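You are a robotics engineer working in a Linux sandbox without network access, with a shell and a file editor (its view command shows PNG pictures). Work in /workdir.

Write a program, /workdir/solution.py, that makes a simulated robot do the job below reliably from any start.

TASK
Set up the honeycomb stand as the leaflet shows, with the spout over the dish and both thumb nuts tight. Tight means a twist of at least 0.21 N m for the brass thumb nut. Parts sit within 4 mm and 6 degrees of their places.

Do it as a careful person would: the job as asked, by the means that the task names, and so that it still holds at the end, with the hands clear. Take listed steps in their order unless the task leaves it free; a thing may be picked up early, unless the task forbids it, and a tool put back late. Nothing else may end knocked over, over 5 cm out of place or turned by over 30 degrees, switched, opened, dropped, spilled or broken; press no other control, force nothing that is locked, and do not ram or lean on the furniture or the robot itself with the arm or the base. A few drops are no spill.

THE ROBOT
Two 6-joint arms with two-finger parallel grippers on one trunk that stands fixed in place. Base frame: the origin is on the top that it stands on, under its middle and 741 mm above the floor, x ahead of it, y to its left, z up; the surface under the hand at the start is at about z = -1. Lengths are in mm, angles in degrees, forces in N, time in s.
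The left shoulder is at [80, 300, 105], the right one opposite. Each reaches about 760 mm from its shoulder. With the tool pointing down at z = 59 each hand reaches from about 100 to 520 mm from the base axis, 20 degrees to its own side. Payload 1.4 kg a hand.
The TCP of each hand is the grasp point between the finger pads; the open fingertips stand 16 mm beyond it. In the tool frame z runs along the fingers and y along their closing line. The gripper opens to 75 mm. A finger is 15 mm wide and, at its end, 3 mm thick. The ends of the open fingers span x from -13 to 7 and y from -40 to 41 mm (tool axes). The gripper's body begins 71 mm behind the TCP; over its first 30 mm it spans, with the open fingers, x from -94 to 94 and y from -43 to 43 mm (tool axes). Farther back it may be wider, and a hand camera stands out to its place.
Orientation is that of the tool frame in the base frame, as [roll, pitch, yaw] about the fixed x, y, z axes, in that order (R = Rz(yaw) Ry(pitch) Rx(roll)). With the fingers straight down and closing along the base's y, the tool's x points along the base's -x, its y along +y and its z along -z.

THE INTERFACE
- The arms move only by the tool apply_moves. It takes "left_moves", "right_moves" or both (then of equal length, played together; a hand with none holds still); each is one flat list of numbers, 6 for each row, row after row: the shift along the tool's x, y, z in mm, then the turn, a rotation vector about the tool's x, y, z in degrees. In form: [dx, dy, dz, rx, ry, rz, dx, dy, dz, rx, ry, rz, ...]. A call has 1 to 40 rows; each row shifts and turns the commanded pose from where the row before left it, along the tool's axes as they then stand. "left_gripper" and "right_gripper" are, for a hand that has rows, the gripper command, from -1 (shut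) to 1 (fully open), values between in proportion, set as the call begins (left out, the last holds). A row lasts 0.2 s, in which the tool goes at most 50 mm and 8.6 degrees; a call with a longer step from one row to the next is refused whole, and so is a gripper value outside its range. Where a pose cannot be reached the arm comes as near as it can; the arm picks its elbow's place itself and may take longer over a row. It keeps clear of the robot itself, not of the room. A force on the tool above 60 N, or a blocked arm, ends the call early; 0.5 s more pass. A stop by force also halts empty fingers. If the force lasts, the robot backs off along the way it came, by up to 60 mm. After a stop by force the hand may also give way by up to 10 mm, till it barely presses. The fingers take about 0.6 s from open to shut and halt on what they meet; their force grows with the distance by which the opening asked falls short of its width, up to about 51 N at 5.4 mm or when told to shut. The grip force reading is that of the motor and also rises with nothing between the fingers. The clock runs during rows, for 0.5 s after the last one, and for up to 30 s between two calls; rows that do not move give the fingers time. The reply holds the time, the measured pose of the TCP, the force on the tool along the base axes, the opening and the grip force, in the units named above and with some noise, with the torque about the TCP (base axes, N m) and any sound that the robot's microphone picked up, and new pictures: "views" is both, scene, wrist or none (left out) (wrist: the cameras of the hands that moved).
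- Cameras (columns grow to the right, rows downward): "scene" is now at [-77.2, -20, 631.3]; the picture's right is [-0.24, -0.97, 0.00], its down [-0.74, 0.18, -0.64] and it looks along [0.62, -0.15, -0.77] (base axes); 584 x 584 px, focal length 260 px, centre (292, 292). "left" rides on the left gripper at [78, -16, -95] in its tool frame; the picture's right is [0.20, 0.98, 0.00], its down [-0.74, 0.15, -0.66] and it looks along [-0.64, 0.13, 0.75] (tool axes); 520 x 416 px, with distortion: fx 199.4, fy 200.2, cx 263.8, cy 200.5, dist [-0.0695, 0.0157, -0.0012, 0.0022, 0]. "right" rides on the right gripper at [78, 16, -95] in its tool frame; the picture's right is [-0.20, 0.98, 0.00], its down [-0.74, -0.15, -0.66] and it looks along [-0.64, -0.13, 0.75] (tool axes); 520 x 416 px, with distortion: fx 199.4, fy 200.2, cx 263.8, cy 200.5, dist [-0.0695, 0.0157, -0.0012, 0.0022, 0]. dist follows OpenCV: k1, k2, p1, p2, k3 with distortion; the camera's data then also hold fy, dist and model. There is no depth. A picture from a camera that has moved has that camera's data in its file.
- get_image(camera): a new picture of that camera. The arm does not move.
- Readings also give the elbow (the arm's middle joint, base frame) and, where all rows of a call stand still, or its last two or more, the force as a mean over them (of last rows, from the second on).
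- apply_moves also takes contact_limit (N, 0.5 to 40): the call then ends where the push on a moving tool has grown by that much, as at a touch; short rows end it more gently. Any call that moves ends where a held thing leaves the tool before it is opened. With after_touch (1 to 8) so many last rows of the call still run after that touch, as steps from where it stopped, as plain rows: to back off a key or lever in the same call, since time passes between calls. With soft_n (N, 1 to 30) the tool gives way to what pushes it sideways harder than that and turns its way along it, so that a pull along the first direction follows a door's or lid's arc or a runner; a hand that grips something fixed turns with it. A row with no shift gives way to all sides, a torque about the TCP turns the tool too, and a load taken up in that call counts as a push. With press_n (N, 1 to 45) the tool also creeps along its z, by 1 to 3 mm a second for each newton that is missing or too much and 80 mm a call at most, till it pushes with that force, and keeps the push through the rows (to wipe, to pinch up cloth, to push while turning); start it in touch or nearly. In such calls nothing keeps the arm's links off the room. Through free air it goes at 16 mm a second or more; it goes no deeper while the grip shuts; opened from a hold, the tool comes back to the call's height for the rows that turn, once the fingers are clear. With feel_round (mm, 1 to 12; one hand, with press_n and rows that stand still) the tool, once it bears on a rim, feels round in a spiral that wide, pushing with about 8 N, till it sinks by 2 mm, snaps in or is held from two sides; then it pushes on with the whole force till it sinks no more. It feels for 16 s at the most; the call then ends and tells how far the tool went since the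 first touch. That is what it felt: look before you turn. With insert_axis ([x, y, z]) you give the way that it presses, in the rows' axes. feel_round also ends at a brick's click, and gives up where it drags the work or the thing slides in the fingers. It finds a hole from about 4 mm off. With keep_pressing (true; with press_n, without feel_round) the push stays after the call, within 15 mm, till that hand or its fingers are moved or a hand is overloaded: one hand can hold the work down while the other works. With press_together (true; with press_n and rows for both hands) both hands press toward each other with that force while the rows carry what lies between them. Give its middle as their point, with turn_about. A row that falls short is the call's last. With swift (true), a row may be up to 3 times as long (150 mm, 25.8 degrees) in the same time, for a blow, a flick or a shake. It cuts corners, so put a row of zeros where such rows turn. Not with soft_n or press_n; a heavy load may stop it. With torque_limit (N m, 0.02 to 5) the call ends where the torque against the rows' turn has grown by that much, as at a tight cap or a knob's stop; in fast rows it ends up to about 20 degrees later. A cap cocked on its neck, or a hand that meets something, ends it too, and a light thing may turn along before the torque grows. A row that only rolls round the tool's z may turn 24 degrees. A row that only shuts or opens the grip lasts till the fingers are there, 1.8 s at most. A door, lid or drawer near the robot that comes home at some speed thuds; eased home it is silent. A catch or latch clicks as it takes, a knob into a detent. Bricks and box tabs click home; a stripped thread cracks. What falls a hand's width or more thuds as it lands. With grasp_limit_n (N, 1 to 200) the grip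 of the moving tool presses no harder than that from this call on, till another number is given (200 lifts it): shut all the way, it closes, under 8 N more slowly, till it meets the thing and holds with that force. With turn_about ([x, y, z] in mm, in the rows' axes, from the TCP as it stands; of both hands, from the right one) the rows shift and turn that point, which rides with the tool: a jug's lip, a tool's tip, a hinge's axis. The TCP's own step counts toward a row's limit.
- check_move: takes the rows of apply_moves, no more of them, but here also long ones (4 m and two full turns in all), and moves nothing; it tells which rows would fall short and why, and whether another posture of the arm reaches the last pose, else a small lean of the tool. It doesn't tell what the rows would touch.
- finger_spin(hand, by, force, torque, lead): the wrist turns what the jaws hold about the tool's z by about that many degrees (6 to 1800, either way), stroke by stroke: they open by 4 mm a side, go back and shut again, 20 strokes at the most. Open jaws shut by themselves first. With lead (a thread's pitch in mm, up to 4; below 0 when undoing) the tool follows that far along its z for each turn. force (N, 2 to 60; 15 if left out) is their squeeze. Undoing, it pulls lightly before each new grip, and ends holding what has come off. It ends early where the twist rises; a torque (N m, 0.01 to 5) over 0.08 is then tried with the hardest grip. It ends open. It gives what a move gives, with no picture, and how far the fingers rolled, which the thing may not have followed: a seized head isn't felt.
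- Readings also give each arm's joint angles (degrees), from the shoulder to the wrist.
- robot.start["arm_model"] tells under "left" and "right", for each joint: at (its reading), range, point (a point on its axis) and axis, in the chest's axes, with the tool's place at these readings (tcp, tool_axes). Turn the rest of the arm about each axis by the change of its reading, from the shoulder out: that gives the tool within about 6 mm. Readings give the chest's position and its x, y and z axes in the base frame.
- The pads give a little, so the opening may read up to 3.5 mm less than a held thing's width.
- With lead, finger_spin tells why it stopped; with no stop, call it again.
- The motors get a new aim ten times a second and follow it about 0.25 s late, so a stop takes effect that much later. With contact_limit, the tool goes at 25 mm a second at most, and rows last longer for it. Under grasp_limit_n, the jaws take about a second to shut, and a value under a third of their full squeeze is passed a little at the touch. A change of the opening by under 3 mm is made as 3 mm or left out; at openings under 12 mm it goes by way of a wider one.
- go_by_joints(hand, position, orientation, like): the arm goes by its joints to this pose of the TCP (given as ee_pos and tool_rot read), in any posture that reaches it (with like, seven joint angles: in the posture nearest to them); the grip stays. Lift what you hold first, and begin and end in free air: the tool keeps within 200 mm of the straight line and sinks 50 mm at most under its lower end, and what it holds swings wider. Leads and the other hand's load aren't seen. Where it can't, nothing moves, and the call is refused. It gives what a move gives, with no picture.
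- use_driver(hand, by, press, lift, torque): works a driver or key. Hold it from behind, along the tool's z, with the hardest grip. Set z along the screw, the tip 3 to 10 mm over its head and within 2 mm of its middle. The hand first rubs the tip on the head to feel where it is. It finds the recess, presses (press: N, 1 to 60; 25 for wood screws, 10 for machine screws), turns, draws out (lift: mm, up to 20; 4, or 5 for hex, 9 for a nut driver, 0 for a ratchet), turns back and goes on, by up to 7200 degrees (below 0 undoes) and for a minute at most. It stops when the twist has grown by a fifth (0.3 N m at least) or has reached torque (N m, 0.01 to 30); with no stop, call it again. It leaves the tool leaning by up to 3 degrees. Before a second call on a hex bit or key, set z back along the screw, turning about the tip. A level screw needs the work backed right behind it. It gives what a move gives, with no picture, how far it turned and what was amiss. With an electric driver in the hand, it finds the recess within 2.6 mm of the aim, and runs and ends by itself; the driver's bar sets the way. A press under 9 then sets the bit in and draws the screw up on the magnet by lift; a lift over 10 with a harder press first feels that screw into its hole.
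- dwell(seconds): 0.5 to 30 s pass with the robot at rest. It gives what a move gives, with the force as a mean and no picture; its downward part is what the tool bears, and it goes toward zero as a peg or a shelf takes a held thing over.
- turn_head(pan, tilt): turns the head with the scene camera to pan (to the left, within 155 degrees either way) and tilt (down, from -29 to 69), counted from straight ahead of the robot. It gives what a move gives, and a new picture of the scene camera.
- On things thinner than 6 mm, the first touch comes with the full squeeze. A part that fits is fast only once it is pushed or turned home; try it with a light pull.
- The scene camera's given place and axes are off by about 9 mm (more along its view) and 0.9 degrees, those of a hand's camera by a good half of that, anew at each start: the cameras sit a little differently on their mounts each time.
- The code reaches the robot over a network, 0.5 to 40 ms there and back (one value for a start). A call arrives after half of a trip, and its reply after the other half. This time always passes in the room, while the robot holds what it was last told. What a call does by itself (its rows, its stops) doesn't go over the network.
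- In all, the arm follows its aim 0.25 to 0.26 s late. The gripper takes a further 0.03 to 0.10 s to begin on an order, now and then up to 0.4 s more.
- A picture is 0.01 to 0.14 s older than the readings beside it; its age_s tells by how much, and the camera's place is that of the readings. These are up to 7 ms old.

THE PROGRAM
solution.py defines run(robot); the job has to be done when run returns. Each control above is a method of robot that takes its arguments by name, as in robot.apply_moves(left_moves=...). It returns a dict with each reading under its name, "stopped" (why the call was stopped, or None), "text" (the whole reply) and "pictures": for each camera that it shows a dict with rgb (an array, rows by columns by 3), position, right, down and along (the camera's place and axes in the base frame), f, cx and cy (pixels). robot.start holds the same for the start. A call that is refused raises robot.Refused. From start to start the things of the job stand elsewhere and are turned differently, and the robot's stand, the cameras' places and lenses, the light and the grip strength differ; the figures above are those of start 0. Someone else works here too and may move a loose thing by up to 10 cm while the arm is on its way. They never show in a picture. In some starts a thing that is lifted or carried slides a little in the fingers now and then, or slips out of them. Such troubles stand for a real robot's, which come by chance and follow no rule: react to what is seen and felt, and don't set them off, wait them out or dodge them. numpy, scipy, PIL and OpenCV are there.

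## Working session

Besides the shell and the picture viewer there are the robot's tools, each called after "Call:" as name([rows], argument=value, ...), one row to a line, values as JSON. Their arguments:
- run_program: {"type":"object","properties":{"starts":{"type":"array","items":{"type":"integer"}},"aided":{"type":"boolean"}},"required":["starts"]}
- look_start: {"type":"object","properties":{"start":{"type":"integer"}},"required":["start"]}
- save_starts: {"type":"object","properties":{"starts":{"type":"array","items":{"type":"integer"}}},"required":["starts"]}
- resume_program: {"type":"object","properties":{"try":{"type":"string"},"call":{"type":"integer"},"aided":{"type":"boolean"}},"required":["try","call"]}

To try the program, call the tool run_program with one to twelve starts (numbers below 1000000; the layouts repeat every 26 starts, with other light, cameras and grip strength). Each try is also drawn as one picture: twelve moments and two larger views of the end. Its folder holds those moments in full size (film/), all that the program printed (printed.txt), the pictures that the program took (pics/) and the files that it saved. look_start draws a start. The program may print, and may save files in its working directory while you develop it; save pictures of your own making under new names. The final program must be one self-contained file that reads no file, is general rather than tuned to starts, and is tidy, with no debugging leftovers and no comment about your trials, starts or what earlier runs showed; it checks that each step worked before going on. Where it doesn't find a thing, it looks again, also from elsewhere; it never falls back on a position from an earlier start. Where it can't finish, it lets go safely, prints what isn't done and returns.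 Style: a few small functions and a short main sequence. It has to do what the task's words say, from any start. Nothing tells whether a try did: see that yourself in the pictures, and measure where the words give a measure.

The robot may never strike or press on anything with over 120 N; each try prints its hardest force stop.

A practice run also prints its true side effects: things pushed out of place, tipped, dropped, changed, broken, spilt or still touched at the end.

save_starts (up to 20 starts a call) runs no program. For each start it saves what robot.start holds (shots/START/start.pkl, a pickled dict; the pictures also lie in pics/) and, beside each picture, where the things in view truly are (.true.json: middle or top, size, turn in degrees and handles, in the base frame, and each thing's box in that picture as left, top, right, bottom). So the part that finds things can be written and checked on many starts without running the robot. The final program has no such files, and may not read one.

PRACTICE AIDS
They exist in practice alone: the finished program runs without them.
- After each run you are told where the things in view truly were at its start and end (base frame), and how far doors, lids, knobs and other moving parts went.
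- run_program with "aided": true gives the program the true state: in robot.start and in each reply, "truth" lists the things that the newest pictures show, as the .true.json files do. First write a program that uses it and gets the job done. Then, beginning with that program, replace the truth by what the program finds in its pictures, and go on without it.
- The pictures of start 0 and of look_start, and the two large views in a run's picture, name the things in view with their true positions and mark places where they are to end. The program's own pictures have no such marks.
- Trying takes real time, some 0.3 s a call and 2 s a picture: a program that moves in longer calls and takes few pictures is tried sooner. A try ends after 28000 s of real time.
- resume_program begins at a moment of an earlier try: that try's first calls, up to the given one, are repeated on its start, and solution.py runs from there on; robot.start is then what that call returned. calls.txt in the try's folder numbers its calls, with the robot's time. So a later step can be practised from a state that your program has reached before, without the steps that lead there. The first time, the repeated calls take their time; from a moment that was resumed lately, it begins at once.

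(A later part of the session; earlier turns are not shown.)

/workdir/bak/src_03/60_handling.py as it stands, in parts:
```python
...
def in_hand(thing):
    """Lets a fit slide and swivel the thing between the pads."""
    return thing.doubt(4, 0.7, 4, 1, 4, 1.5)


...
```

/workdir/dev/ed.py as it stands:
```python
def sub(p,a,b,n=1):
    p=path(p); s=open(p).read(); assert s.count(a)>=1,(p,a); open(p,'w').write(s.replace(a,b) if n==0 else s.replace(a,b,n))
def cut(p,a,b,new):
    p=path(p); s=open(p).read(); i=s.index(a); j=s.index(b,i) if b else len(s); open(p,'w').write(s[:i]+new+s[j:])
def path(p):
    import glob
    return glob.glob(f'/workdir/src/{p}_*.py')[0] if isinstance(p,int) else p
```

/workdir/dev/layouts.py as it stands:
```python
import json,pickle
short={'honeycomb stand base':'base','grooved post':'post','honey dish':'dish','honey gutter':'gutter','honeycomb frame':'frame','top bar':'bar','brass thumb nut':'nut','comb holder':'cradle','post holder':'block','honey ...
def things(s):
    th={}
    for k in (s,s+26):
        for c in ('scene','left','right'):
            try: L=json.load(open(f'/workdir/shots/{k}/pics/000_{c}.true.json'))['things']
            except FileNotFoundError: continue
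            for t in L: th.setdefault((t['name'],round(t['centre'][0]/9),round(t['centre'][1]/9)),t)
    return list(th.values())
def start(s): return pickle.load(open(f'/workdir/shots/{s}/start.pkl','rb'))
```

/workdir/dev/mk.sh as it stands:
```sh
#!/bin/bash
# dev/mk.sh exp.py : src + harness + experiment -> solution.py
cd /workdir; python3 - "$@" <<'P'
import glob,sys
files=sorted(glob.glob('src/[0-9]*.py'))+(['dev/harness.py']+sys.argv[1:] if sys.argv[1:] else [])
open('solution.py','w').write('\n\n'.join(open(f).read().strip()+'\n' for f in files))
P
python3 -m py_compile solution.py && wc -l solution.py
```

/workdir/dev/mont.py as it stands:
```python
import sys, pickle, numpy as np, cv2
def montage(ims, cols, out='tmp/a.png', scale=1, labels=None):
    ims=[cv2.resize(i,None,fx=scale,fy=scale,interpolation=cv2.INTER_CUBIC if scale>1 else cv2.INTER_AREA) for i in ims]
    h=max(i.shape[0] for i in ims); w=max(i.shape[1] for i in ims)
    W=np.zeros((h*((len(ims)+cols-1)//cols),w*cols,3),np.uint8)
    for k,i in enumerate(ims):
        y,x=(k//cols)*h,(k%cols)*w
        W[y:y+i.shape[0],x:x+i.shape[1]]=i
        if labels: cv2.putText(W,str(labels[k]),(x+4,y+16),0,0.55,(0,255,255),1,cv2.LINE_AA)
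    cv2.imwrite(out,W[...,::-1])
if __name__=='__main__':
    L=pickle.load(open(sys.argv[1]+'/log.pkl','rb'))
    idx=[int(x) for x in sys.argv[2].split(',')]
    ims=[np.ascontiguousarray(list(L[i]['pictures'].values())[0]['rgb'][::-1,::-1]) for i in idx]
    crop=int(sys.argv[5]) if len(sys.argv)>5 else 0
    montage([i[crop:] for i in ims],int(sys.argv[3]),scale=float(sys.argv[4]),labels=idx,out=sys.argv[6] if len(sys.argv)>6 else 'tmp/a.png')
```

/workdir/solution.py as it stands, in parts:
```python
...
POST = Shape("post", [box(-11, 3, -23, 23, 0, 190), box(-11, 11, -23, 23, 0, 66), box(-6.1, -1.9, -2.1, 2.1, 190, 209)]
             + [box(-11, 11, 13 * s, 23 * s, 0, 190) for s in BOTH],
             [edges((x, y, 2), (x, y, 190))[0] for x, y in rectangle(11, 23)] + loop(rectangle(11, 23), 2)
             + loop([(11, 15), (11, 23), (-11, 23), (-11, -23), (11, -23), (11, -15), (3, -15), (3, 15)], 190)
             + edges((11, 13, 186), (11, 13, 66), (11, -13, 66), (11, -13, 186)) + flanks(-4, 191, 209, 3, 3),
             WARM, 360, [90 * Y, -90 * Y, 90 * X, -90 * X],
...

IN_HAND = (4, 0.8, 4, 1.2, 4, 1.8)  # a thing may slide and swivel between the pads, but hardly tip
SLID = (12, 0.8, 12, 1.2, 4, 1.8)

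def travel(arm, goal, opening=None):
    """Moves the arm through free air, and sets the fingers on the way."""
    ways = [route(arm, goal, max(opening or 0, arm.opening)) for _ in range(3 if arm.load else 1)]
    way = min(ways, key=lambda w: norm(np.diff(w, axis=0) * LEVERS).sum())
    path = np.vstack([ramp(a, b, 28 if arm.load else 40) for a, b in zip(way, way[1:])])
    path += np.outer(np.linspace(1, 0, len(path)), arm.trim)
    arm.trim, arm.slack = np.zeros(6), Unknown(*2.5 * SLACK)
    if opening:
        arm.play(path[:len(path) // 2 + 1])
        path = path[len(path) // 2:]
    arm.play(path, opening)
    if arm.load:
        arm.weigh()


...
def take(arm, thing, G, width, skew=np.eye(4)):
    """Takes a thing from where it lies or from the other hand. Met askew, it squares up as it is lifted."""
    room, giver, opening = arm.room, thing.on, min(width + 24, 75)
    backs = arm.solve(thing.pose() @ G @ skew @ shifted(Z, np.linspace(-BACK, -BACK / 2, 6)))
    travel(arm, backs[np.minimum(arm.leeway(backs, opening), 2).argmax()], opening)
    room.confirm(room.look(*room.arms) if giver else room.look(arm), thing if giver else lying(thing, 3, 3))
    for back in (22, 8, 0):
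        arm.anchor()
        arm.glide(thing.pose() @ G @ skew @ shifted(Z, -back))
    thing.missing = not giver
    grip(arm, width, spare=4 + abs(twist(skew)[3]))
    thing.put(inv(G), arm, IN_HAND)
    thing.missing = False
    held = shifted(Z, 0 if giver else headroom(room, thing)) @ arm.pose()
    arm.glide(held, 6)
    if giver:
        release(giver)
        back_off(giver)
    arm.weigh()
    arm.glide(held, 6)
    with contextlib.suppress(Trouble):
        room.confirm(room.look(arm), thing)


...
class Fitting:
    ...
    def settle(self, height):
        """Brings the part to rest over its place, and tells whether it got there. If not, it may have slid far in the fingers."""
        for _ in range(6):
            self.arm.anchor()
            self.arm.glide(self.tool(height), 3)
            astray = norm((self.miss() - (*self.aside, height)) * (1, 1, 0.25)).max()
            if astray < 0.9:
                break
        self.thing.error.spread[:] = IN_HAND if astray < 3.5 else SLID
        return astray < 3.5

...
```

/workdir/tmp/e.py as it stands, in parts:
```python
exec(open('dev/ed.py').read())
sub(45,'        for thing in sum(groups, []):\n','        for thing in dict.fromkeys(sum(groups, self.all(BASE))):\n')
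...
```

```bash
cd /workdir && cat src/45_room.py src/50_planning.py
```

```text
# ---------------------------------------------------------------- the room

SURVEY = np.array([(0, -10, -15, 80, 0, 0), (-5, 5, -30, 75, -30, -105), (-25, -10, -5, 65, 65, -100),
                   (-45, -5, -15, 75, -25, -105), (-65, -10, -25, 85, 5, -80), (-70, -20, 0, 80, 25, 105),
                   (-30, -15, -13, 85, -10, 10), (65, -15, -15, 75, 0, 105), (70, 15, -30, 75, -70, -105),
                   (65, -5, -15, 80, -35, -90), (25, -10, -5, 85, -40, -90)], float)
GROUPS = (LEAFLET, BASE, FRAME), (BLOCK, BAR, GUTTER), (DISH, NUT, NUT), (POST, POST)


class Room:
    """The robot and what it knows of its surroundings."""

    def __init__(self, robot):
        self.robot, self.head, self.parking, self.busy = robot, Unknown(7, 0.6), PARKED, None
        self.arms = [Arm(self, hand) for hand in SIDE]
        self.things = [Thing(PLATE, arm.seat) for arm in self.arms]

    def call(self, control, **arguments):
        try:
            reply = getattr(self.robot, control)(**arguments)
        except self.robot.Refused as refusal:
            raise Trouble(str(refusal)) from None
        for arm in self.arms:
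            arm.note(reply)
        return reply

    def all(self, *shapes):
        return [thing for thing in self.things if thing.shape in shapes]

    def stand(self):
        """The base and the parts that are on it."""
        return self.all(BASE) + [thing for thing in self.things if isinstance(thing.on, Thing)]

    def placed(self, without=None):
        """What the arms must keep out of."""
        behind = [(max(t.pose() @ LEAFLET.ways, key=lambda T: norm(apply(T, UNSEEN.centre))), UNSEEN) for t in self.all(LEAFLET)]
        return behind + [(t.pose(), t.shape) for t in self.things if t is not without and t.on not in self.arms]

    def look(self, *arms):
        reply = self.call("apply_moves", views="wrist", **{arm.hand + "_moves": [0] * 6 for arm in arms})
        return [View(reply["pictures"][arm.hand], self.arms, arm) for arm in arms]

    def glance(self, pan, tilt):
        reply = self.call("turn_head", pan=pan, tilt=tilt)
        return [View(reply["pictures"]["scene"], self.arms, mount=self.head)]

    def refit(self, views, thing, *others):
        """Corrects the things' poses and the arms' readings. Gives how well the first thing fits, with what it bears."""
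        loose = thing.error.spread >= 2
        thing.error.mean = loose * thing.error.value
        if loose.any() and len(views) > 1:
            hop(views, thing, self.things, slacks(views))
        fits, counts = fit(views, [thing, *others], self.things, slacks(views))
        counts[1:] *= np.array([other.on is thing for other in others], bool)
        return np.average(fits, weights=counts) if counts.sum() > 15 else 1

    def confirm(self, views, thing, *others):
        """Like refit, but insists that the thing is there."""
        free = [t.error for t in (thing, *others)] + slacks(views)
        before = [u.value for u in free]
        if self.refit(views, thing, *others) < 0.55:
            restore(free, before)
            thing.missing = thing.on not in self.arms
            raise Trouble(f"the {thing.shape.name} is not where it was")

    def rise(self):
        """Lifts both hands straight up from where they start, leaning them no more than needed."""
        for arm in self.arms:
            F = frames(arm.hand, arm.aim)
            leaning = F[6] @ turned(F[1, :3, 1] @ F[6, :3, :3], -np.arange(60))
            q = angles(arm.hand, shifted(Z, np.linspace(0, 330 - F[6, 2, 3], 16))[:, None] @ leaning)
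            arm.play(q[np.arange(16), (leeway(q) > 0).argmax(1)])
            arm.play(ramp(arm.goal, SURVEY[-1] * MIRROR[arm.hand]))

    def look_round(self, share=0):
        """Pictures the table from all sides and high above. With a share, the hands stop that much short of each spot."""
        views, spots = self.glance(0, 58), np.vstack([SURVEY[0], SURVEY[1:] - share * np.diff(SURVEY, axis=0)])
        for arm in self.arms:
            for q in [] if arm.load else spots * MIRROR[arm.hand]:
                arm.slack = Unknown(*SLACK)
                arm.play(ramp(arm.goal, q), 75)
                views += self.look(arm)
            views += self.glance(25 * SIDE[arm.hand], 50)
        return views

    def survey(self, views, groups, unknowns=()):
        """Looks for each group of things in turn, and calibrates the unknowns on all that is found. The base is checked each time."""
        pairs, free = landmarks(views), [*unknowns, *slacks(views)]
        for tolerance in (20, 12, 8, 5, 3, 2, 1.4, 1, 1, 0.8):
            advance(free, np.linalg.solve(*landmark_terms(pairs, free, tolerance)))
        known = [thing for thing in self.things if thing not in sum(groups, [])]
        for group in groups:
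            for thing in group:
                search(thing, views, [t for t in known if not (t.on and thing.shape is BASE)])
                known.append(thing)
                if thing.shape is FRAME and not self.all(CRADLE):
                    known.append(Thing(CRADLE, shifted(Z, -6) @ thing.pose()))
            loose = [lying(t, 5, 3 if t.shape is POST else 1) for t in known if not t.on and t.shape not in (PLATE, LEAFLET)]
            fits = fit(views, loose, known, free, lambda more: landmark_terms(pairs, more, 0.8), (0.16, 0.16, 0, 0))[0]
        for thing in dict.fromkeys(sum(groups, self.all(BASE))):
            quality = dict(zip(loose, fits)).get(thing, 1)
            thing.missing = (askew(views, thing, known, quality) if thing.missing and quality < 0.7 else quality) < 0.5
        self.things = known
        for arm in self.arms:
            arm.goal = arm.stance.joints()

    def explore(self):
        """Calibrates arms and cameras, and finds everything on the table."""
        self.rise()
        groups = [[Thing(shape) for shape in group] for group in GROUPS]
        self.survey(self.look_round(), groups, [u for arm in self.arms for u in (arm.foot, arm.offsets, arm.mount)] + [self.head])

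    def find_missing(self):
        """Looks round for what is missing, and again from elsewhere. A doubtful match is left to the closer look before the grasp."""
        views = []
        for share in (0, 0.35, 0.7):
            missing = [thing for thing in self.things if thing.missing]
            if missing:
                views += self.look_round(share)
                self.survey(views, [missing])
        for thing in self.things:
            thing.missing = False
# ---------------------------------------------------------------- planning

BACK, LIFT = 45, 35
SQUARE, SKEWED = [np.eye(4)], [pose(aside * Y, slant * X) for aside in (-6, 0, 6) for slant in (-28, -14, 0, 14, 28)]


def gaps(centres, radii, placed, spheres):
    """How far spheres are from the table, placed shapes and other spheres, up to 50."""
    points, gap = centres.reshape(-1, 3), np.minimum(centres[..., 2], radii + 50).ravel()
    groups = np.array_split(spheres, len(spheres) // 16 + 1)
    middles = [apply(T, shape.centre) for T, shape in placed] + [group[:, :3].mean(0) for group in groups]
    apart = cdist(middles, points)
    for (T, shape), far in zip(placed, apart):
        near = np.flatnonzero(far - shape.radius < gap)
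        if len(near):
            gap[near] = np.minimum(gap[near], box_gaps(points[near], T @ shape.solids, shape.halves))
    for group, middle, far in zip(groups, middles[len(placed):], apart[len(placed):]):
        near = np.flatnonzero(far - (norm(group[:, :3] - middle) + group[:, 3]).max() < gap)
        gap[near] = np.minimum(gap[near], (cdist(group[:, :3], points[near]) - group[:, 3:]).min(0))
    return gap.reshape(centres.shape[:-1]) - radii


def arm_gaps(centres, radii, placed, spheres):
    """Like gaps, for an arm's spheres. The hand also keeps off its own upper arm, though at need it may come close."""
    gap = gaps(centres, radii, placed, np.vstack([POLE + (0, 0, 0, 14), *spheres]))
    hand = slice(-sum(map(len, LIMBS.values())))
    for k in range(-len(LIMBS[1]) - 2, 0):
        apart = norm(centres[:, hand] - centres[:, k, None]) - radii[hand] - radii[k]
        gap[:, hand] = np.minimum(gap[:, hand], np.maximum(apart - 8, 0.3 * apart + 5))
    return gap[:, :-1]


def route(arm, goal, opening):
    """Joint angles between which the arm can go straight to the goal, clear of everything."""
    placed, others, ends = arm.room.placed(), [arm.other.body(load=arm.other.load)], np.array([arm.goal, goal])

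    def clearance(q):
        return arm_gaps(*arm.spheres(q, opening, arm.load), placed, others)

    def farthest(a, b):
        """How far the way from a to b is free. Near its two ends, the route may be as tight as they are."""
        steps = np.linspace(a, b, int(norm((b - a) * LEVERS) / 12) + 2)[1:]
        for q in np.array_split(steps, len(steps) // 12 + 1):
            needed = (tight + (margin / 80) ** 2 * np.maximum(cdist(q * LEVERS, ends * LEVERS) + 4 * margin - 120, 0)[..., None]).min(1)
            free = (clearance(q) > np.minimum(needed, margin)).all(1) & (arm.leeway(q, opening) > spare)
            if not free.all():
                return np.vstack([a, q])[free.argmin()]
            a = q[-1]
        return b

    def grow(tree, target):
        way = tree[norm(([way[-1] for way in tree] - target) * LEVERS).argmin()]
        tree.append(way + [farthest(way[-1], target)])
        return tree[-1][-1]

    def shorten(way):
        nodes, short = [q for a, b in zip(way, way[1:]) for q in np.linspace(a, b, 4)[1:]], way[:1]
        while nodes:
            k = next((k for k in reversed(range(len(nodes))) if farthest(short[-1], nodes[k]) is nodes[k]), 0)
            nodes, short = nodes[k + 1:], short + [nodes[k]]
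        return short

    tight, spare = np.minimum(clearance(ends), 0.8 * clearance(ends)) - 1, min(2, *arm.leeway(ends, opening)) - 0.1
    trees, margin = ([[ends[0]]], [[goal]]), 30
    for attempt in range(3000):
        spread = RNG.uniform(5, 70) * RNG.normal((0, -0.4, -0.3, 0, 0, 0), 4 / LEVERS)
        target = ends[0] + np.clip(RNG.uniform(-0.4, 1.4), 0, 1) * (goal - ends[0]) + spread
        if attempt % 6 in (1, 2):
            target = arm.solve(shifted(Z, RNG.uniform(0, 10) ** 2) @ arm.frames(ends[attempt % 2])[6] @ shifted(Z, -RNG.uniform(0, 11) ** 2))
        node = grow(trees[attempt % 2], np.clip(target, *(RANGE.T + arm.offsets.value + [[2], [-2]])) if attempt else goal)
        if grow(trees[1 - attempt % 2], node) is node:
            return shorten(shorten(trees[1][-1] + trees[0][-1][-2::-1])[::-1])
        margin = max(0.9988 * margin, 7)
    raise NoWay("no free path")


@functools.cache
def grasps(shape):
    """Tool poses in a part's frame that leave the hand clear of it, their widths, and what speaks against them."""
    found = []
    for (centre, across, width), flip, shallow in itertools.product(shape.pinches, BOTH, (0, 1)):
        turn = Rotation.align_vectors([flip * np.array(across)], [Y])[0].as_rotvec(degrees=True)
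        G = pose(centre, turn) @ turned(Y, np.arange(0, 360, 5 if shape is NUT else 10)) @ shifted(Z, -10 * shallow)
        for hand in SIDE:
            centres, radii = hand_spheres(hand, width + 10)
            gap = box_gaps(apply(G, centres).reshape(-1, 3), shape.solids, shape.halves).reshape(len(G), len(radii)) - radii
            G = G[(gap > np.where(centres[:, 2] < -65, 8, 0)).all(1)]
        found += [(T, width, 0.6 * shallow) for T in G]
    return [np.array(column) for column in zip(*found)]


class Station:
    """A pose in which a part is taken or let go, the poses it is held in beside that, and the cost of using it."""

    def __init__(self, kind, T, lift, cost=0, swing=0, skew=np.eye(4)):
        self.kind, self.T, self.cost, self.skew = kind, T, cost, skew
        self.grace = 1.5 if kind == "start" else 0.5  # what was planned for a later grip must still pass when it is due
        self.held = shifted(Z, np.linspace(0, lift, int(lift / 30) + 1 + (lift > 0))) @ T
        if swing:
            self.held = np.vstack([T @ turned(Z, [swing, swing / 2]), self.held])


def headroom(room, thing):
    """How far a thing has to be lifted to come free."""
    heights = np.arange(LIFT, 170, 15)
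    points = apply(shifted(Z, heights) @ thing.pose(), thing.shape.points)
    return heights[(gaps(points, np.zeros(points.shape[1]), room.placed(thing), POLE).min(1) > 12).argmax()]


def free_spots(room, thing):
    """Poses in which a thing can stand on the table, between the other things and clear of them."""
    shape, placed = thing.shape, room.placed(thing)
    spots = RNG.dirichlet(np.full(len(placed), 0.15), 1200) @ np.array([T[:3, 3] * (1, 1, 0) for T, _ in placed])
    poses = pose(spots, np.outer(RNG.uniform(0, 360, len(spots)), Z)) @ shape.rests[0]
    around = apply(poses, shape.points[::3]) * (1, 1, 0) + 60 * Z
    raised = [(shifted(Z, 54) @ T, other) for T, other in placed]
    return poses[gaps(around, np.zeros(around.shape[1]), raised, POLE).min(1) > 35][:150]


def waystations(room, thing):
    """Spots on the table for a new grip, and poses in the air for a hand-over. A nut is stood on its rim instead."""
    shape, spots = thing.shape, free_spots(room, thing)
    stations = [Station("table", T, LIFT, 3 + shape.centre[2] / 12) for T in spots]
    if shape is NUT:
        return stations + [Station("table", shape.grounded(T @ turned(X, tip)), LIFT, 6 + abs(tip - 93) / 6)
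                           for T in spots for tip in (80, 90, 105)]
    turns = np.vstack([Rotation.random(170, RNG).as_rotvec(degrees=True), np.outer(RNG.uniform(0, 360, 80), Z)])
    aloft = pose(RNG.uniform((220, -130, 150), (480, 130, 430), (250, 3)), turns) @ pose(-shape.centre)
    return stations + [Station("air", T, 0, 3 + 200 / shape.radius) for T in aloft]


class Plan:
    """Finds the cheapest chain of grasps that takes a part to one of its goals."""

    def __init__(self, room, thing, goals, between):
        self.room, self.thing, self.goals, self.between = room, thing, goals, between
        self.G, self.widths, self.flaws = grasps(thing.shape)
        if thing.on in room.arms:
            self.G = np.vstack([self.G, [inv(thing.local())]])
            self.widths, self.flaws = np.r_[self.widths, thing.on.opening], np.r_[self.flaws, 0]
        self.costs, self.checked = {}, set()
        self.hands = [hand_spheres(hand, np.minimum(self.widths + 24, 75)) for hand in SIDE]
        marks = apply(self.G, [(0, 0, 0), (-40, 0, -60), (-44, 0, -130), (80, 0, -105)])
        sizes = (20, 58, 50, 40)
        self.clash = np.any([cdist(marks[:, i], marks[:, j]) < sizes[i] + sizes[j] for i in range(4) for j in range(4)], 0)

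    def rough(self, station):
        """Cost of each arm and grasp at a station, judged by reach, height and balance alone."""
        if station not in self.costs:
            tools, shape = station.T @ self.G @ station.skew, self.thing.shape
            spare, worry = np.stack([(arm.leeway(q), arm.worry(q)) for arm in self.room.arms for q in [arm.solve(tools)]], 1)
            low = tools[:, 2, 3] + [((centres @ tools[:, 2, :3, None])[..., 0] - radii).min(1) for centres, radii in self.hands]
            torque = shape.weight * norm((tools[:, :3, 3] - apply(station.T, shape.centre))[:, :2])
            possible = (spare > 2 - station.grace) & (low > 0.5 - station.grace)
            self.costs[station] = np.where(possible, worry + (torque / 100) ** 2 + self.flaws, np.inf)
        return self.costs[station]

    def postures(self, station, a, g):
        """An arm's leeway, its spheres and the gaps they should keep, while it uses grasps at a station."""
        arm, G = self.room.arms[a], self.G[g][:, None] @ station.skew
        tools = np.concatenate([station.held @ G, station.T @ G @ shifted(Z, [-BACK / 3, -BACK * 2 / 3])], 1)
        opening = np.minimum(self.widths[g] + (12 if station.kind == "goal" else 24), 75)
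        q = arm.solve(tools)
        centres, radii = arm.spheres(q.reshape(-1, 6), opening.repeat(q.shape[1]))
        wanted = 1.5 + 0.07 * np.maximum(norm(centres - tools[..., :3, 3].reshape(-1, 1, 3)) - 20, 0)
        return arm.leeway(q, opening[:, None]).min(1), centres, radii, wanted

    def check(self, station, a, g, partner=()):
        """Adds what the way in and out and the surroundings cost, and gives the sum of that."""
        g = [k for k in g if (station, a, k, *partner) not in self.checked]
        if not g:
            return 0
        self.checked.update((station, a, k, *partner) for k in g)
        spare, centres, radii, wanted = self.postures(station, a, g)
        other = self.room.arms[1 - a]
        others = [other.body(other.berth, 75)]
        others += [other.body(other.solve(station.T @ self.G[h]), min(self.widths[h] + 24, 75)) for h in partner]
        gap = arm_gaps(centres, radii, self.room.placed(self.thing), others)
        clear = ((gap + station.grace) / wanted[:, :-1]).reshape(len(g), -1).min(1)
        extra = np.where((spare > 0) & (clear > 0), 5 * np.exp(-np.abs(spare) / 2) + 8 * np.exp(-2.5 * np.abs(clear)), np.inf)
        self.costs[station][a, g] += extra
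        return extra.sum()

    def exact(self, station):
        for a, costs in enumerate(self.rough(station)):
            self.check(station, a, np.flatnonzero(costs < np.inf))
        return self.costs[station]

    def extend(self, value, chains):
        """Allows one more change of grip. Gives, for each arm and grasp, the cost still to come and its chain."""
        better, longer = value.copy(), dict(chains)
        for station in self.between:
            costs = self.rough(station)
            onward = costs + value + station.cost
            for a in (0, 1):
                b = 1 - a if station.kind == "air" else onward.min(1).argmin()
                old, new = np.flatnonzero(costs[a] + onward[b].min() < better[a]), np.flatnonzero(onward[b] < np.inf)
                if len(old):
                    totals = np.where(self.clash[old][:, new] & (station.kind == "air"), np.inf, costs[a, old, None] + onward[b, new])
                    for g, total, h in zip(old, totals.min(1), new[totals.argmin(1)]):
                        if total < better[a, g]:
                            better[a, g], longer[a, g] = total, [(station, b, h)] + chains[b, h]
        return better, longer

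    def chain(self, skews):
        """The stations in turn, each with the arm and the grasp that hold the part from there on."""
        thing, lift = self.thing, headroom(self.room, self.thing)
        ways = thing.shape.ways if thing.shape in (NUT, FRAME) else SQUARE
        starts = [Station("start", thing.pose() @ way, lift, norm(twist(skew)) / 4, skew=skew) for way in ways for skew in skews]
        if thing.on in self.room.arms:
            firsts = np.full((1, 2, len(self.G)), np.inf)
            firsts[0, self.room.arms.index(thing.on), -1] = 0
        else:
            firsts = np.array([self.exact(start) + start.cost for start in starts])
        first, last = firsts.min(0), np.array([self.exact(goal) + goal.cost for goal in self.goals])
        direct = {(a, g): [(self.goals[k], a, g)] for (a, g), k in np.ndenumerate(last.argmin(0))}
        best, total = None, np.inf
        for patience in np.linspace(1.5, 20, 200):
            value, chains = last.min(0), direct
            for changes in (1, 2, 3):
                if (first + value).min() > first.min() + last.min() + 4 * changes:
                    value, chains = self.extend(value, chains)
            a, g = np.unravel_index((first + value).argmin(), value.shape)
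            cost, chain = (first + value)[a, g], [(starts[firsts[:, a, g].argmin()], a, g)] + chains[a, g]
            if total <= cost + patience:
                break
            for (_, a, g), (station, b, h) in zip(chain, chain[1:-1]):
                cost += self.check(station, a, [g], (h,) * (station.kind == "air"))
                cost += self.check(station, b, [h], (g,) * (station.kind == "air"))
            if cost < total:
                best, total = chain, cost
        self.total = total
        if not best:
            raise NoWay("no way to grasp it and bring it there")
        return [(station, self.room.arms[a], self.G[g], self.widths[g]) for station, a, g in best]
```

```bash
cd /workdir && python3 - <<'P'
exec(open('dev/ed.py').read())
sub(50,"        self.total = total\n","")
cut(60,"IN_HAND = (4","def travel",'''def in_hand(shape, slide=4):
    """How far off a held part may be: it may slide and swivel between the pads, but hardly tip, least of all a post."""
    return (slide, 0.5, slide, 0.45, 4, 0.4) if shape is POST else (slide, 0.8, slide, 1.2, 4, 1.8)


''')
sub(60,"arm, IN_HAND)","arm, in_hand(thing.shape))")
sub(70,"IN_HAND if astray < 3.5 else SLID","in_hand(self.thing.shape, 4 if astray < 3.5 else 12)")
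P
dev/mk.sh; python3 - <<'P'
import ast,re,collections
s=open('/workdir/solution.py').read(); t=ast.parse(s)
words=collections.Counter(re.findall(r'[A-Za-z_][A-Za-z_0-9]*',re.sub(r'""".*?"""|#[^\n]*','',s,flags=re.S)))
names=set()
for n in ast.walk(t):
    if isinstance(n,(ast.FunctionDef,ast.ClassDef)): names.add(n.name)
    if isinstance(n,ast.Name) and isinstance(n.ctx,ast.Store): names.add(n.id)
    if isinstance(n,ast.Attribute) and isinstance(n.ctx,ast.Store): names.add(n.attr)
    if isinstance(n,ast.arg): names.add(n.arg)
print('once:',[n for n in names if words[n]<2])
# unused locals
for f in ast.walk(t):
    if isinstance(f,ast.FunctionDef):
        st={n.id for n in ast.walk(f) if isinstance(n,ast.Name) and isinstance(n.ctx,ast.Store)}|{a.arg for a in f.args.args}
        ld={n.id for n in ast.walk(f) if isinstance(n,ast.Name) and isinstance(n.ctx,ast.Load)}
        u=st-ld-{'_','self'}
        if u: print(f.name,u)
import builtins
glob={n.id for n in ast.walk(t) if isinstance(n,ast.Name) and isinstance(n.ctx,ast.Load)}-names-set(dir(builtins))
print('undefined?',glob); print('longest',max(map(len,s.splitlines())))
P
grep -n "IN_HAND\|SLID" tmp/*.py dev/*.py | cut -c1-100
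```

```text
1733 solution.py
once: ['run']
undefined? {'cv2', 'gaussian_filter', 'stop', 'functools', 'itertools', 'copy', 'contextlib', 'fft', 'refusal', 'trouble', 'Rotation', 'cdist', 'np'}
longest 141
tmp/collect_hop.py:12:        th.put(pose(d*rng.choice(BOTH)*ax+rng.normal(0,(2,0.2,2)),rng.normal(0
tmp/e5.py:132:    thing.put(inv(G), arm, IN_HAND)
tmp/e5.py:160:sub(60,'def travel(','IN_HAND = (4, 0.8, 4, 1.2, 4, 1.8)  # a thing may slide and swiv
tmp/ev2.py:8:    room,views,things,tr,res=pickle.load(open(f,'rb')); th=things[0]; th.error.spread[:
tmp/hopb.py:12:                restore(slacks(views),b); t.put(P@T,t.on,IN_HAND); t0=time.time(); q=
tmp/slide.py:11:        th.put(pose(d*rng.choice(BOTH)*ax+rng.normal(0,(1.5,0.2,1.5)),rng.normal(0,(
tmp/sol_030.py:1225:IN_HAND = (4, 0.8, 4, 1.2, 4, 1.8)  # a thing may slide and swivel between the p
tmp/sol_030.py:1312:    thing.put(inv(G), arm, IN_HAND)
```

```bash
cd /workdir && cp -r src bak/src_09 && cp solution.py bak/final_09.py && sed -i 's/IN_HAND/in_hand(th.shape)/' tmp/ev2.py
```

```text
(no output)
```

Call:
run_program(starts=[278,279,280,281,282,283,284,285,286,291,292,293])

```text
start 278: the program ran to its end; ended at 1551 s after 614 calls; force stops 0; side effects: none; picture: runs/041_start278/film.png
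truly, at the start (base frame, mm): honeycomb stand base middle [290.0, 113.0, 16.0], turned 151.0 degrees; grooved post middle [496.0, 233.0, 104.0], turned 165.0 degrees; grooved post middle [362.0, 312.0, 104.0], turned -59.0 degrees; honey dish middle [219.0, -147.0, 16.0], turned 77.0 degrees; honey gutter middle [549.0, -205.0, 10.0], turned 107.0 degrees; honeycomb frame middle [445.0, 424.0, 55.0], turned -83.0 degrees; top bar middle [377.0, -282.0, 5.0], turned 98.0 degrees; brass thumb nut middle [503.0, 66.0, 7.0], turned -86.0 degrees; brass thumb nut middle [252.0, -340.0, 7.0], turned -26.0 degrees; post holder middle [289.0, 403.0, 13.0], turned -85.0 degrees; comb holder middle [445.0, 424.0, 10.0], turned -83.0 degrees
truly, at the end (base frame, mm): honeycomb stand base middle [290.0, 112.0, 16.0], turned 151.0 degrees; grooved post middle [372.0, 35.0, 113.0], turned 151.0 degrees; grooved post middle [180.0, 139.0, 113.0], turned -29.0 degrees; honey gutter middle [286.0, 106.0, 85.0], turned 151.0 degrees; honeycomb frame middle [276.0, 87.0, 146.0], turned 151.0 degrees; top bar middle [276.0, 87.0, 204.0], turned -28.0 degrees; brass thumb nut middle [376.0, 33.0, 218.0], turned -67.0 degrees; brass thumb nut middle [177.0, 141.0, 218.0], turned 116.0 degrees; post holder middle [289.0, 403.0, 13.0], turned -85.0 degrees; comb holder middle [445.0, 424.0, 10.0], turned -83.0 degrees
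thumb nut: no free path

start 279: the program ran to its end; ended at 1495 s after 580 calls; force stops 0; side effects: none; picture: runs/041_start279/film.png
truly, at the start (base frame, mm): honeycomb stand base middle [302.0, 86.0, 11.0], turned 90.0 degrees; grooved post middle [177.0, 482.0, 99.0], turned 66.0 degrees; grooved post middle [357.0, 556.0, 99.0], turned -110.0 degrees; honey dish middle [87.0, -121.0, 12.0], turned 172.0 degrees; honey gutter middle [569.0, -234.0, 5.0], turned -12.0 degrees; honeycomb frame middle [476.0, 414.0, 50.0], turned -87.0 degrees; top bar middle [279.0, -215.0, 0.0], turned 100.0 degrees; brass thumb nut middle [170.0, 76.0, 2.0], turned 24.0 degrees; brass thumb nut middle [437.0, 201.0, 2.0], turned 19.0 degrees; comb holder middle [476.0, 414.0, 5.0], turned -87.0 degrees; post holder middle [294.0, 417.0, 8.0], turned -91.0 degrees; honeycomb stand leaflet middle [638.0, 123.0, 127.0], turned -91.0 degrees
truly, at the end (base frame, mm): honeycomb stand base middle [302.0, 86.0, 11.0], turned 90.0 degrees; grooved post middle [274.0, 196.0, 108.0], turned -91.0 degrees; grooved post middle [272.0, -24.0, 108.0], turned 89.0 degrees; honey gutter middle [293.0, 86.0, 80.0], turned 89.0 degrees; honeycomb frame middle [274.0, 85.0, 141.0], turned 90.0 degrees; top bar middle [274.0, 87.0, 199.0], turned 90.0 degrees; brass thumb nut middle [274.0, 200.0, 213.0], turned 28.0 degrees; brass thumb nut middle [272.0, -28.0, 213.0], turned 38.0 degrees; post holder middle [294.0, 417.0, 8.0], turned -91.0 degrees

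start 280: the program ran to its end; ended at 1624 s after 651 calls; force stops 0; side effects: none; picture: runs/041_start280/film.png
truly, at the start (base frame, mm): honeycomb stand base middle [401.0, 99.0, 15.0], turned -92.0 degrees; grooved post middle [152.0, 125.0, 103.0], turned -9.0 degrees; grooved post middle [171.0, -34.0, 103.0], turned 48.0 degrees; honey dish middle [258.0, -177.0, 15.0], turned 172.0 degrees; honey gutter middle [508.0, -251.0, 9.0], turned 167.0 degrees; honeycomb frame middle [438.0, 439.0, 54.0], turned -93.0 degrees; top bar middle [356.0, -203.0, 4.0], turned -90.0 degrees; brass thumb nut middle [370.0, -408.0, 6.0], turned -148.0 degrees; brass thumb nut middle [168.0, 38.0, 6.0], turned -94.0 degrees; post holder middle [295.0, 390.0, 12.0], turned 91.0 degrees; comb holder middle [438.0, 439.0, 9.0], turned -93.0 degrees; honeycomb stand leaflet middle [644.0, 106.0, 131.0], turned -89.0 degrees
truly, at the end (base frame, mm): honeycomb stand base middle [401.0, 99.0, 15.0], turned -92.0 degrees; grooved post middle [434.0, 208.0, 112.0], turned -93.0 degrees; grooved post middle [427.0, -12.0, 112.0], turned 87.0 degrees; honey dish middle [359.0, 101.0, 42.0], turned 108.0 degrees; honey gutter middle [409.0, 98.0, 84.0], turned -92.0 degrees; honeycomb frame middle [431.0, 97.0, 145.0], turned 88.0 degrees; top bar middle [430.0, 97.0, 203.0], turned -91.0 degrees; brass thumb nut middle [434.0, 212.0, 217.0], turned -63.0 degrees; brass thumb nut middle [426.0, -16.0, 217.0], turned 149.0 degrees; post holder middle [295.0, 390.0, 12.0], turned 91.0 degrees; comb holder middle [438.0, 439.0, 9.0], turned -93.0 degrees

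start 281: the program ran to its end; ended at 1730 s after 658 calls; force stops 0; side effects: none; picture: runs/041_start281/film.png
truly, at the start (base frame, mm): honeycomb stand base middle [291.0, -58.0, 12.0], turned 9.0 degrees; grooved post middle [182.0, 121.0, 100.0], turned 19.0 degrees; grooved post middle [222.0, 358.0, 100.0], turned -51.0 degrees; honey dish middle [285.0, -362.0, 12.0], turned 21.0 degrees; honey gutter middle [509.0, -430.0, 6.0], turned -79.0 degrees; honeycomb frame middle [505.0, 201.0, 51.0], turned -101.0 degrees; top bar middle [390.0, -370.0, 1.0], turned -85.0 degrees; brass thumb nut middle [144.0, -283.0, 3.0], turned -162.0 degrees; brass thumb nut middle [134.0, -202.0, 3.0], turned 34.0 degrees; post holder middle [353.0, 258.0, 9.0], turned -94.0 degrees; comb holder middle [505.0, 201.0, 6.0], turned -101.0 degrees; honeycomb stand leaflet middle [665.0, -44.0, 128.0], turned -96.0 degrees
truly, at the end (base frame, mm): honeycomb stand base middle [291.0, -58.0, 12.0], turned 9.0 degrees; grooved post middle [395.0, -12.0, 109.0], turned -172.0 degrees; grooved post middle [178.0, -46.0, 109.0], turned 8.0 degrees; honey dish middle [296.0, -98.0, 39.0], turned 65.0 degrees; honey gutter middle [289.0, -50.0, 81.0], turned 9.0 degrees; top bar middle [288.0, -28.0, 200.0], turned 9.0 degrees; brass thumb nut middle [174.0, -46.0, 214.0], turned -167.0 degrees; brass thumb nut middle [399.0, -12.0, 214.0], turned -126.0 degrees
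thumb nut: the thumb nut is not where it was

start 282: the program ran to its end; ended at 2163 s after 814 calls; force stops 0; side effects: none; picture: runs/041_start282/film.png
truly, at the start (base frame, mm): honeycomb stand base middle [388.0, 107.0, 11.0], turned -102.0 degrees; grooved post middle [425.0, 591.0, 99.0], turned 129.0 degrees; grooved post middle [536.0, 212.0, 99.0], turned 63.0 degrees; honey dish middle [258.0, -275.0, 11.0], turned -114.0 degrees; honey gutter middle [458.0, -225.0, 5.0], turned -124.0 degrees; honeycomb frame middle [533.0, 428.0, 50.0], turned -96.0 degrees; top bar middle [152.0, 83.0, 0.0], turned -86.0 degrees; brass thumb nut middle [520.0, 22.0, 2.0], turned -169.0 degrees; brass thumb nut middle [223.0, -101.0, 2.0], turned 51.0 degrees; post holder middle [358.0, 442.0, 8.0], turned 85.0 degrees; comb holder middle [533.0, 428.0, 5.0], turned -96.0 degrees; honeycomb stand leaflet middle [675.0, 124.0, 127.0], turned -95.0 degrees
truly, at the end (base frame, mm): honeycomb stand base middle [389.0, 107.0, 11.0], turned -102.0 degrees; grooved post middle [439.0, 209.0, 108.0], turned -102.0 degrees; grooved post middle [395.0, -6.0, 108.0], turned 78.0 degrees; honey dish middle [349.0, 116.0, 38.0], turned 176.0 degrees; honey gutter middle [397.0, 105.0, 80.0], turned -101.0 degrees; honeycomb frame middle [416.0, 102.0, 141.0], turned 79.0 degrees; top bar middle [417.0, 103.0, 199.0], turned -101.0 degrees; brass thumb nut middle [440.0, 213.0, 213.0], turned 73.0 degrees; brass thumb nut middle [394.0, -10.0, 213.0], turned -124.0 degrees; post holder middle [358.0, 442.0, 8.0], turned 85.0 degrees
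post: no free path
post: no free path
post: the fingers did not get hold of it
top bar: stopped in row 10 (right hand): the held thing left the tool; the commanded pose is now the measured one
thumb nut: stopped in row 12 (left hand): the held thing left the tool; the commanded pose is now the measured one

start 283: the program ran to its end; ended at 2069 s after 776 calls; force stops 0; side effects: none; picture: runs/041_start283/film.png
truly, at the start (base frame, mm): honeycomb stand base middle [309.0, 10.0, 13.0], turned 25.0 degrees; grooved post middle [172.0, 198.0, 100.0], turned -141.0 degrees; grooved post middle [368.0, 389.0, 100.0], turned 31.0 degrees; honey dish middle [143.0, -432.0, 13.0], turned -131.0 degrees; honey gutter middle [483.0, -338.0, 7.0], turned -174.0 degrees; honeycomb frame middle [474.0, 306.0, 52.0], turned -88.0 degrees; top bar middle [315.0, -339.0, 2.0], turned -85.0 degrees; brass thumb nut middle [275.0, -173.0, 4.0], turned -25.0 degrees; brass thumb nut middle [185.0, -243.0, 4.0], turned 50.0 degrees; comb holder middle [474.0, 306.0, 7.0], turned -88.0 degrees; post holder middle [313.0, 272.0, 10.0], turned -92.0 degrees; honeycomb stand leaflet middle [638.0, 22.0, 128.0], turned -91.0 degrees
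truly, at the end (base frame, mm): honeycomb stand base middle [309.0, 10.0, 13.0], turned 25.0 degrees; grooved post middle [396.0, 83.0, 109.0], turned -155.0 degrees; grooved post middle [197.0, -10.0, 109.0], turned 24.0 degrees; honey dish middle [327.0, -27.0, 40.0], turned 173.0 degrees; honey gutter middle [306.0, 18.0, 82.0], turned 25.0 degrees; honeycomb frame middle [297.0, 37.0, 143.0], turned -155.0 degrees; top bar middle [297.0, 37.0, 201.0], turned 26.0 degrees; brass thumb nut middle [400.0, 85.0, 215.0], turned -72.0 degrees; brass thumb nut middle [193.0, -12.0, 215.0], turned 35.0 degrees
post: stopped in row 7 (right hand): the held thing left the tool; the commanded pose is now the measured one
comb frame: stopped in row 7 (right hand): the held thing left the tool; the commanded pose is now the measured one

start 284: the program ran to its end; ended at 1937 s after 780 calls; force stops 0; side effects: none; picture: runs/041_start284/film.png
truly, at the start (base frame, mm): honeycomb stand base middle [473.0, 82.0, 11.0], turned -145.0 degrees; grooved post middle [449.0, 426.0, 99.0], turned -174.0 degrees; grooved post middle [650.0, 73.0, 99.0], turned 122.0 degrees; honey dish middle [90.0, -54.0, 11.0], turned -161.0 degrees; honey gutter middle [268.0, -212.0, 5.0], turned 61.0 degrees; honeycomb frame middle [741.0, 260.0, 50.0], turned -144.0 degrees; top bar middle [200.0, -92.0, 0.0], turned -146.0 degrees; brass thumb nut middle [326.0, 213.0, 2.0], turned -41.0 degrees; brass thumb nut middle [150.0, 206.0, 2.0], turned 94.0 degrees; post holder middle [629.0, 344.0, 8.0], turned 40.0 degrees; honeycomb stand leaflet middle [664.0, -84.0, 127.0], turned -139.0 degrees; egg pan leaflet middle [735.0, -304.0, 127.0], turned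 40.0 degrees; comb holder middle [741.0, 260.0, 5.0], turned -144.0 degrees; slotted bridge middle [666.0, -578.0, -1.0], turned 40.0 degrees
truly, at the end (base frame, mm): honeycomb stand base middle [473.0, 82.0, 11.0], turned -145.0 degrees; grooved post middle [580.0, 122.0, 108.0], turned -145.0 degrees; grooved post middle [400.0, -6.0, 108.0], turned 35.0 degrees; honey dish middle [450.0, 115.0, 38.0], turned 131.0 degrees; honey gutter middle [479.0, 76.0, 80.0], turned -145.0 degrees; honeycomb frame middle [490.0, 58.0, 141.0], turned 36.0 degrees; top bar middle [491.0, 58.0, 199.0], turned -144.0 degrees; brass thumb nut middle [583.0, 125.0, 213.0], turned 148.0 degrees; brass thumb nut middle [397.0, -8.0, 213.0], turned -14.0 degrees
thumb nut: out of reach
thumb nut: the thumb nut is not where it was
thumb nut: the thumb nut is not where it was

start 285: the program ran to its end; ended at 1517 s after 579 calls; force stops 0; side effects: none; picture: runs/041_start285/film.png
truly, at the start (base frame, mm): honeycomb stand base middle [267.0, 146.0, 11.0], turned 175.0 degrees; grooved post middle [355.0, 312.0, 98.0], turned -97.0 degrees; grooved post middle [532.0, 443.0, 98.0], turned 2.0 degrees; honey dish middle [184.0, -86.0, 11.0], turned -125.0 degrees; honey gutter middle [440.0, -50.0, 5.0], turned -1.0 degrees; honeycomb frame middle [451.0, 437.0, 50.0], turned -86.0 degrees; top bar middle [453.0, -271.0, 0.0], turned -21.0 degrees; brass thumb nut middle [475.0, 188.0, 2.0], turned 128.0 degrees; brass thumb nut middle [245.0, -165.0, 2.0], turned -119.0 degrees; comb holder middle [451.0, 437.0, 5.0], turned -86.0 degrees; post holder middle [329.0, 470.0, 8.0], turned -90.0 degrees; honeycomb stand leaflet middle [681.0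, 179.0, 126.0], turned -91.0 degrees
truly, at the end (base frame, mm): honeycomb stand base middle [267.0, 146.0, 11.0], turned 175.0 degrees; grooved post middle [155.0, 126.0, 107.0], turned -6.0 degrees; grooved post middle [374.0, 108.0, 107.0], turned 174.0 degrees; honey dish middle [271.0, 187.0, 38.0], turned -81.0 degrees; honey gutter middle [266.0, 138.0, 79.0], turned 175.0 degrees; honeycomb frame middle [264.0, 116.0, 140.0], turned 175.0 degrees; top bar middle [264.0, 118.0, 198.0], turned 175.0 degrees; brass thumb nut middle [378.0, 107.0, 212.0], turned 162.0 degrees; brass thumb nut middle [151.0, 127.0, 212.0], turned -167.0 degrees; post holder middle [329.0, 470.0, 8.0], turned -90.0 degrees

start 286: the program ran to its end; ended at 2165 s after 883 calls; force stops 0; side effects: none; picture: runs/041_start286/film.png
truly, at the start (base frame, mm): honeycomb stand base middle [355.0, -46.0, 16.0], turned -95.0 degrees; grooved post middle [194.0, -52.0, 103.0], turned 42.0 degrees; grooved post middle [498.0, 86.0, 103.0], turned 177.0 degrees; honey dish middle [206.0, -301.0, 16.0], turned 80.0 degrees; honey gutter middle [231.0, -492.0, 10.0], turned -60.0 degrees; honeycomb frame middle [435.0, 262.0, 55.0], turned -93.0 degrees; top bar middle [492.0, -390.0, 5.0], turned 136.0 degrees; brass thumb nut middle [502.0, -17.0, 7.0], turned 103.0 degrees; brass thumb nut middle [113.0, -100.0, 7.0], turned -180.0 degrees; comb holder middle [435.0, 262.0, 10.0], turned -93.0 degrees; post holder middle [272.0, 238.0, 13.0], turned -85.0 degrees; honeycomb stand leaflet middle [641.0, -6.0, 131.0], turned -84.0 degrees
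truly, at the end (base frame, mm): honeycomb stand base middle [355.0, -46.0, 16.0], turned -95.0 degrees; grooved post middle [375.0, -158.0, 112.0], turned 84.0 degrees; grooved post middle [393.0, 60.0, 112.0], turned -96.0 degrees; honey dish middle [314.0, -43.0, 43.0], turned 92.0 degrees; honey gutter middle [362.0, -47.0, 85.0], turned -95.0 degrees; honeycomb frame middle [385.0, -49.0, 146.0], turned 85.0 degrees; top bar middle [383.0, -49.0, 204.0], turned -95.0 degrees; brass thumb nut middle [374.0, -162.0, 218.0], turned 179.0 degrees; brass thumb nut middle [394.0, 64.0, 218.0], turned -134.0 degrees
gutter: it does not come to lie right in the fingers
gutter: it does not come to lie right in the fingers
thumb nut: the thumb nut is not where it was

start 291: the program ran to its end; ended at 1452 s after 578 calls; force stops 0; side effects: none; picture: runs/041_start291/film.png
truly, at the start (base frame, mm): honeycomb stand base middle [319.0, -240.0, 15.0], turned 13.0 degrees; grooved post middle [92.0, -31.0, 103.0], turned -72.0 degrees; grooved post middle [206.0, 24.0, 103.0], turned 140.0 degrees; honey dish middle [187.0, -638.0, 15.0], turned -50.0 degrees; honey gutter middle [422.0, -507.0, 9.0], turned -100.0 degrees; honeycomb frame middle [454.0, 8.0, 54.0], turned -102.0 degrees; top bar middle [318.0, -594.0, 4.0], turned -91.0 degrees; brass thumb nut middle [191.0, -482.0, 6.0], turned 127.0 degrees; post holder middle [316.0, 104.0, 12.0], turned -96.0 degrees; honeycomb stand leaflet middle [630.0, -222.0, 131.0], turned -96.0 degrees; comb holder middle [454.0, 8.0, 9.0], turned -102.0 degrees
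truly, at the end (base frame, mm): honeycomb stand base middle [319.0, -239.0, 15.0], turned 13.0 degrees; grooved post middle [205.0, -236.0, 112.0], turned 13.0 degrees; grooved post middle [419.0, -186.0, 112.0], turned -167.0 degrees; honey gutter middle [318.0, -231.0, 84.0], turned 13.0 degrees; honeycomb frame middle [313.0, -211.0, 145.0], turned -166.0 degrees; top bar middle [313.0, -210.0, 203.0], turned 13.0 degrees; brass thumb nut middle [201.0, -237.0, 217.0], turned 124.0 degrees; brass thumb nut middle [423.0, -185.0, 217.0], turned 172.0 degrees

start 292: the program ran to its end; ended at 1984 s after 754 calls; force stops 0; side effects: none; picture: runs/041_start292/film.png
truly, at the start (base frame, mm): honeycomb stand base middle [367.0, 262.0, 8.0], turned -97.0 degrees; grooved post middle [369.0, 529.0, 95.0], turned 44.0 degrees; grooved post middle [281.0, 662.0, 95.0], turned -79.0 degrees; honey dish middle [207.0, -104.0, 8.0], turned -93.0 degrees; honey gutter middle [500.0, -158.0, 2.0], turned 103.0 degrees; honeycomb frame middle [498.0, 550.0, 47.0], turned -91.0 degrees; top bar middle [199.0, 47.0, -3.0], turned -180.0 degrees; brass thumb nut middle [233.0, 239.0, -1.0], turned -115.0 degrees; brass thumb nut middle [360.0, -231.0, -1.0], turned 132.0 degrees; honeycomb stand leaflet middle [642.0, 196.0, 123.0], turned -91.0 degrees; comb holder middle [498.0, 550.0, 2.0], turned -91.0 degrees; post holder middle [254.0, 571.0, 5.0], turned -91.0 degrees
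truly, at the end (base frame, mm): honeycomb stand base middle [367.0, 262.0, 8.0], turned -97.0 degrees; grooved post middle [382.0, 149.0, 104.0], turned 82.0 degrees; grooved post middle [409.0, 367.0, 104.0], turned -98.0 degrees; honey dish middle [327.0, 267.0, 35.0], turned 141.0 degrees; honey gutter middle [376.0, 261.0, 77.0], turned -97.0 degrees; honeycomb frame middle [395.0, 258.0, 138.0], turned 83.0 degrees; top bar middle [396.0, 259.0, 196.0], turned -97.0 degrees; brass thumb nut middle [410.0, 371.0, 210.0], turned 152.0 degrees; brass thumb nut middle [381.0, 145.0, 210.0], turned -176.0 degrees; post holder middle [254.0, 571.0, 5.0], turned -91.0 degrees; comb holder middle [497.0, 550.0, 2.0], turned -91.0 degrees
post: the post is not where it was
thumb nut: the thumb nut is not where it was

start 293: the program ran to its end; ended at 1563 s after 616 calls; force stops 0; side effects: none; picture: runs/041_start293/film.png
truly, at the start (base frame, mm): honeycomb stand base middle [320.0, 96.0, 8.0], turned -96.0 degrees; grooved post middle [381.0, 329.0, 96.0], turned 29.0 degrees; grooved post middle [176.0, 181.0, 96.0], turned 136.0 degrees; honey dish middle [232.0, -162.0, 8.0], turned 71.0 degrees; honey gutter middle [491.0, -327.0, 2.0], turned -85.0 degrees; honeycomb frame middle [471.0, 409.0, 47.0], turned -97.0 degrees; top bar middle [328.0, -202.0, -3.0], turned 72.0 degrees; brass thumb nut middle [483.0, 83.0, -1.0], turned 39.0 degrees; brass thumb nut middle [446.0, -174.0, -1.0], turned -166.0 degrees; post holder middle [317.0, 373.0, 5.0], turned 85.0 degrees; comb holder middle [471.0, 409.0, 2.0], turned -97.0 degrees; honeycomb stand leaflet middle [632.0, 60.0, 124.0], turned -94.0 degrees
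truly, at the end (base frame, mm): honeycomb stand base middle [320.0, 96.0, 8.0], turned -96.0 degrees; grooved post middle [360.0, 203.0, 105.0], turned -97.0 degrees; grooved post middle [339.0, -16.0, 105.0], turned 84.0 degrees; honey dish middle [280.0, 101.0, 35.0], turned 51.0 degrees; honey gutter middle [327.0, 95.0, 77.0], turned -95.0 degrees; honeycomb frame middle [350.0, 93.0, 138.0], turned 84.0 degrees; top bar middle [348.0, 94.0, 196.0], turned 85.0 degrees; brass thumb nut middle [338.0, -19.0, 210.0], turned 58.0 degrees; brass thumb nut middle [360.0, 206.0, 210.0], turned -45.0 degrees; post holder middle [317.0, 373.0, 5.0], turned 85.0 degrees
```

```bash
cd /workdir; ls runs/041_start278 runs/041_start278/film; grep -n "torque" runs/041_start278/calls.txt | tail -4 | cut -c1-400; tail -3 runs/041_start278/calls.txt | cut -c1-300; sed -n 1,200p dev/lib.py | grep -n "^def " 
```

```text
runs/041_start278:
calls.txt
film
film.png
pics
printed.txt
solution.py

runs/041_start278/film:
00_0s.png
01_39s.png
02_90s.png
03_125s.png
04_236s.png
05_340s.png
06_542s.png
07_750s.png
08_924s.png
09_1081s.png
10_1337s.png
11_1551s.png
612 1540.3 s apply_moves
613 1546.2 s apply_moves
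614 1551.3 s apply_moves
9:def true_things(L):
16:def load_survey(run):
28:def yaw(T): return np.degrees(np.arctan2(T[1,0],T[0,0]))
29:def compare(things,truth):
34:def draw(view,things,scale=2,scenery=()):
39:def crop(view,things,at,size=110,scale=4,scenery=()):
43:def load_fit(run,n): return pickle.load(open(f'/workdir/runs/{run}/fit_{n if "_" in str(n) else str(n)+"_0"}.pkl','rb'))
44:def replies(run):
49:def show(run,ns,out='tmp/v.png',scale=1.3,cols=3,all_things=False,zoom=None):
58:def sheet(ims,out='tmp/v.png',cols=3):
62:def load_survey2(run,n=55):
```

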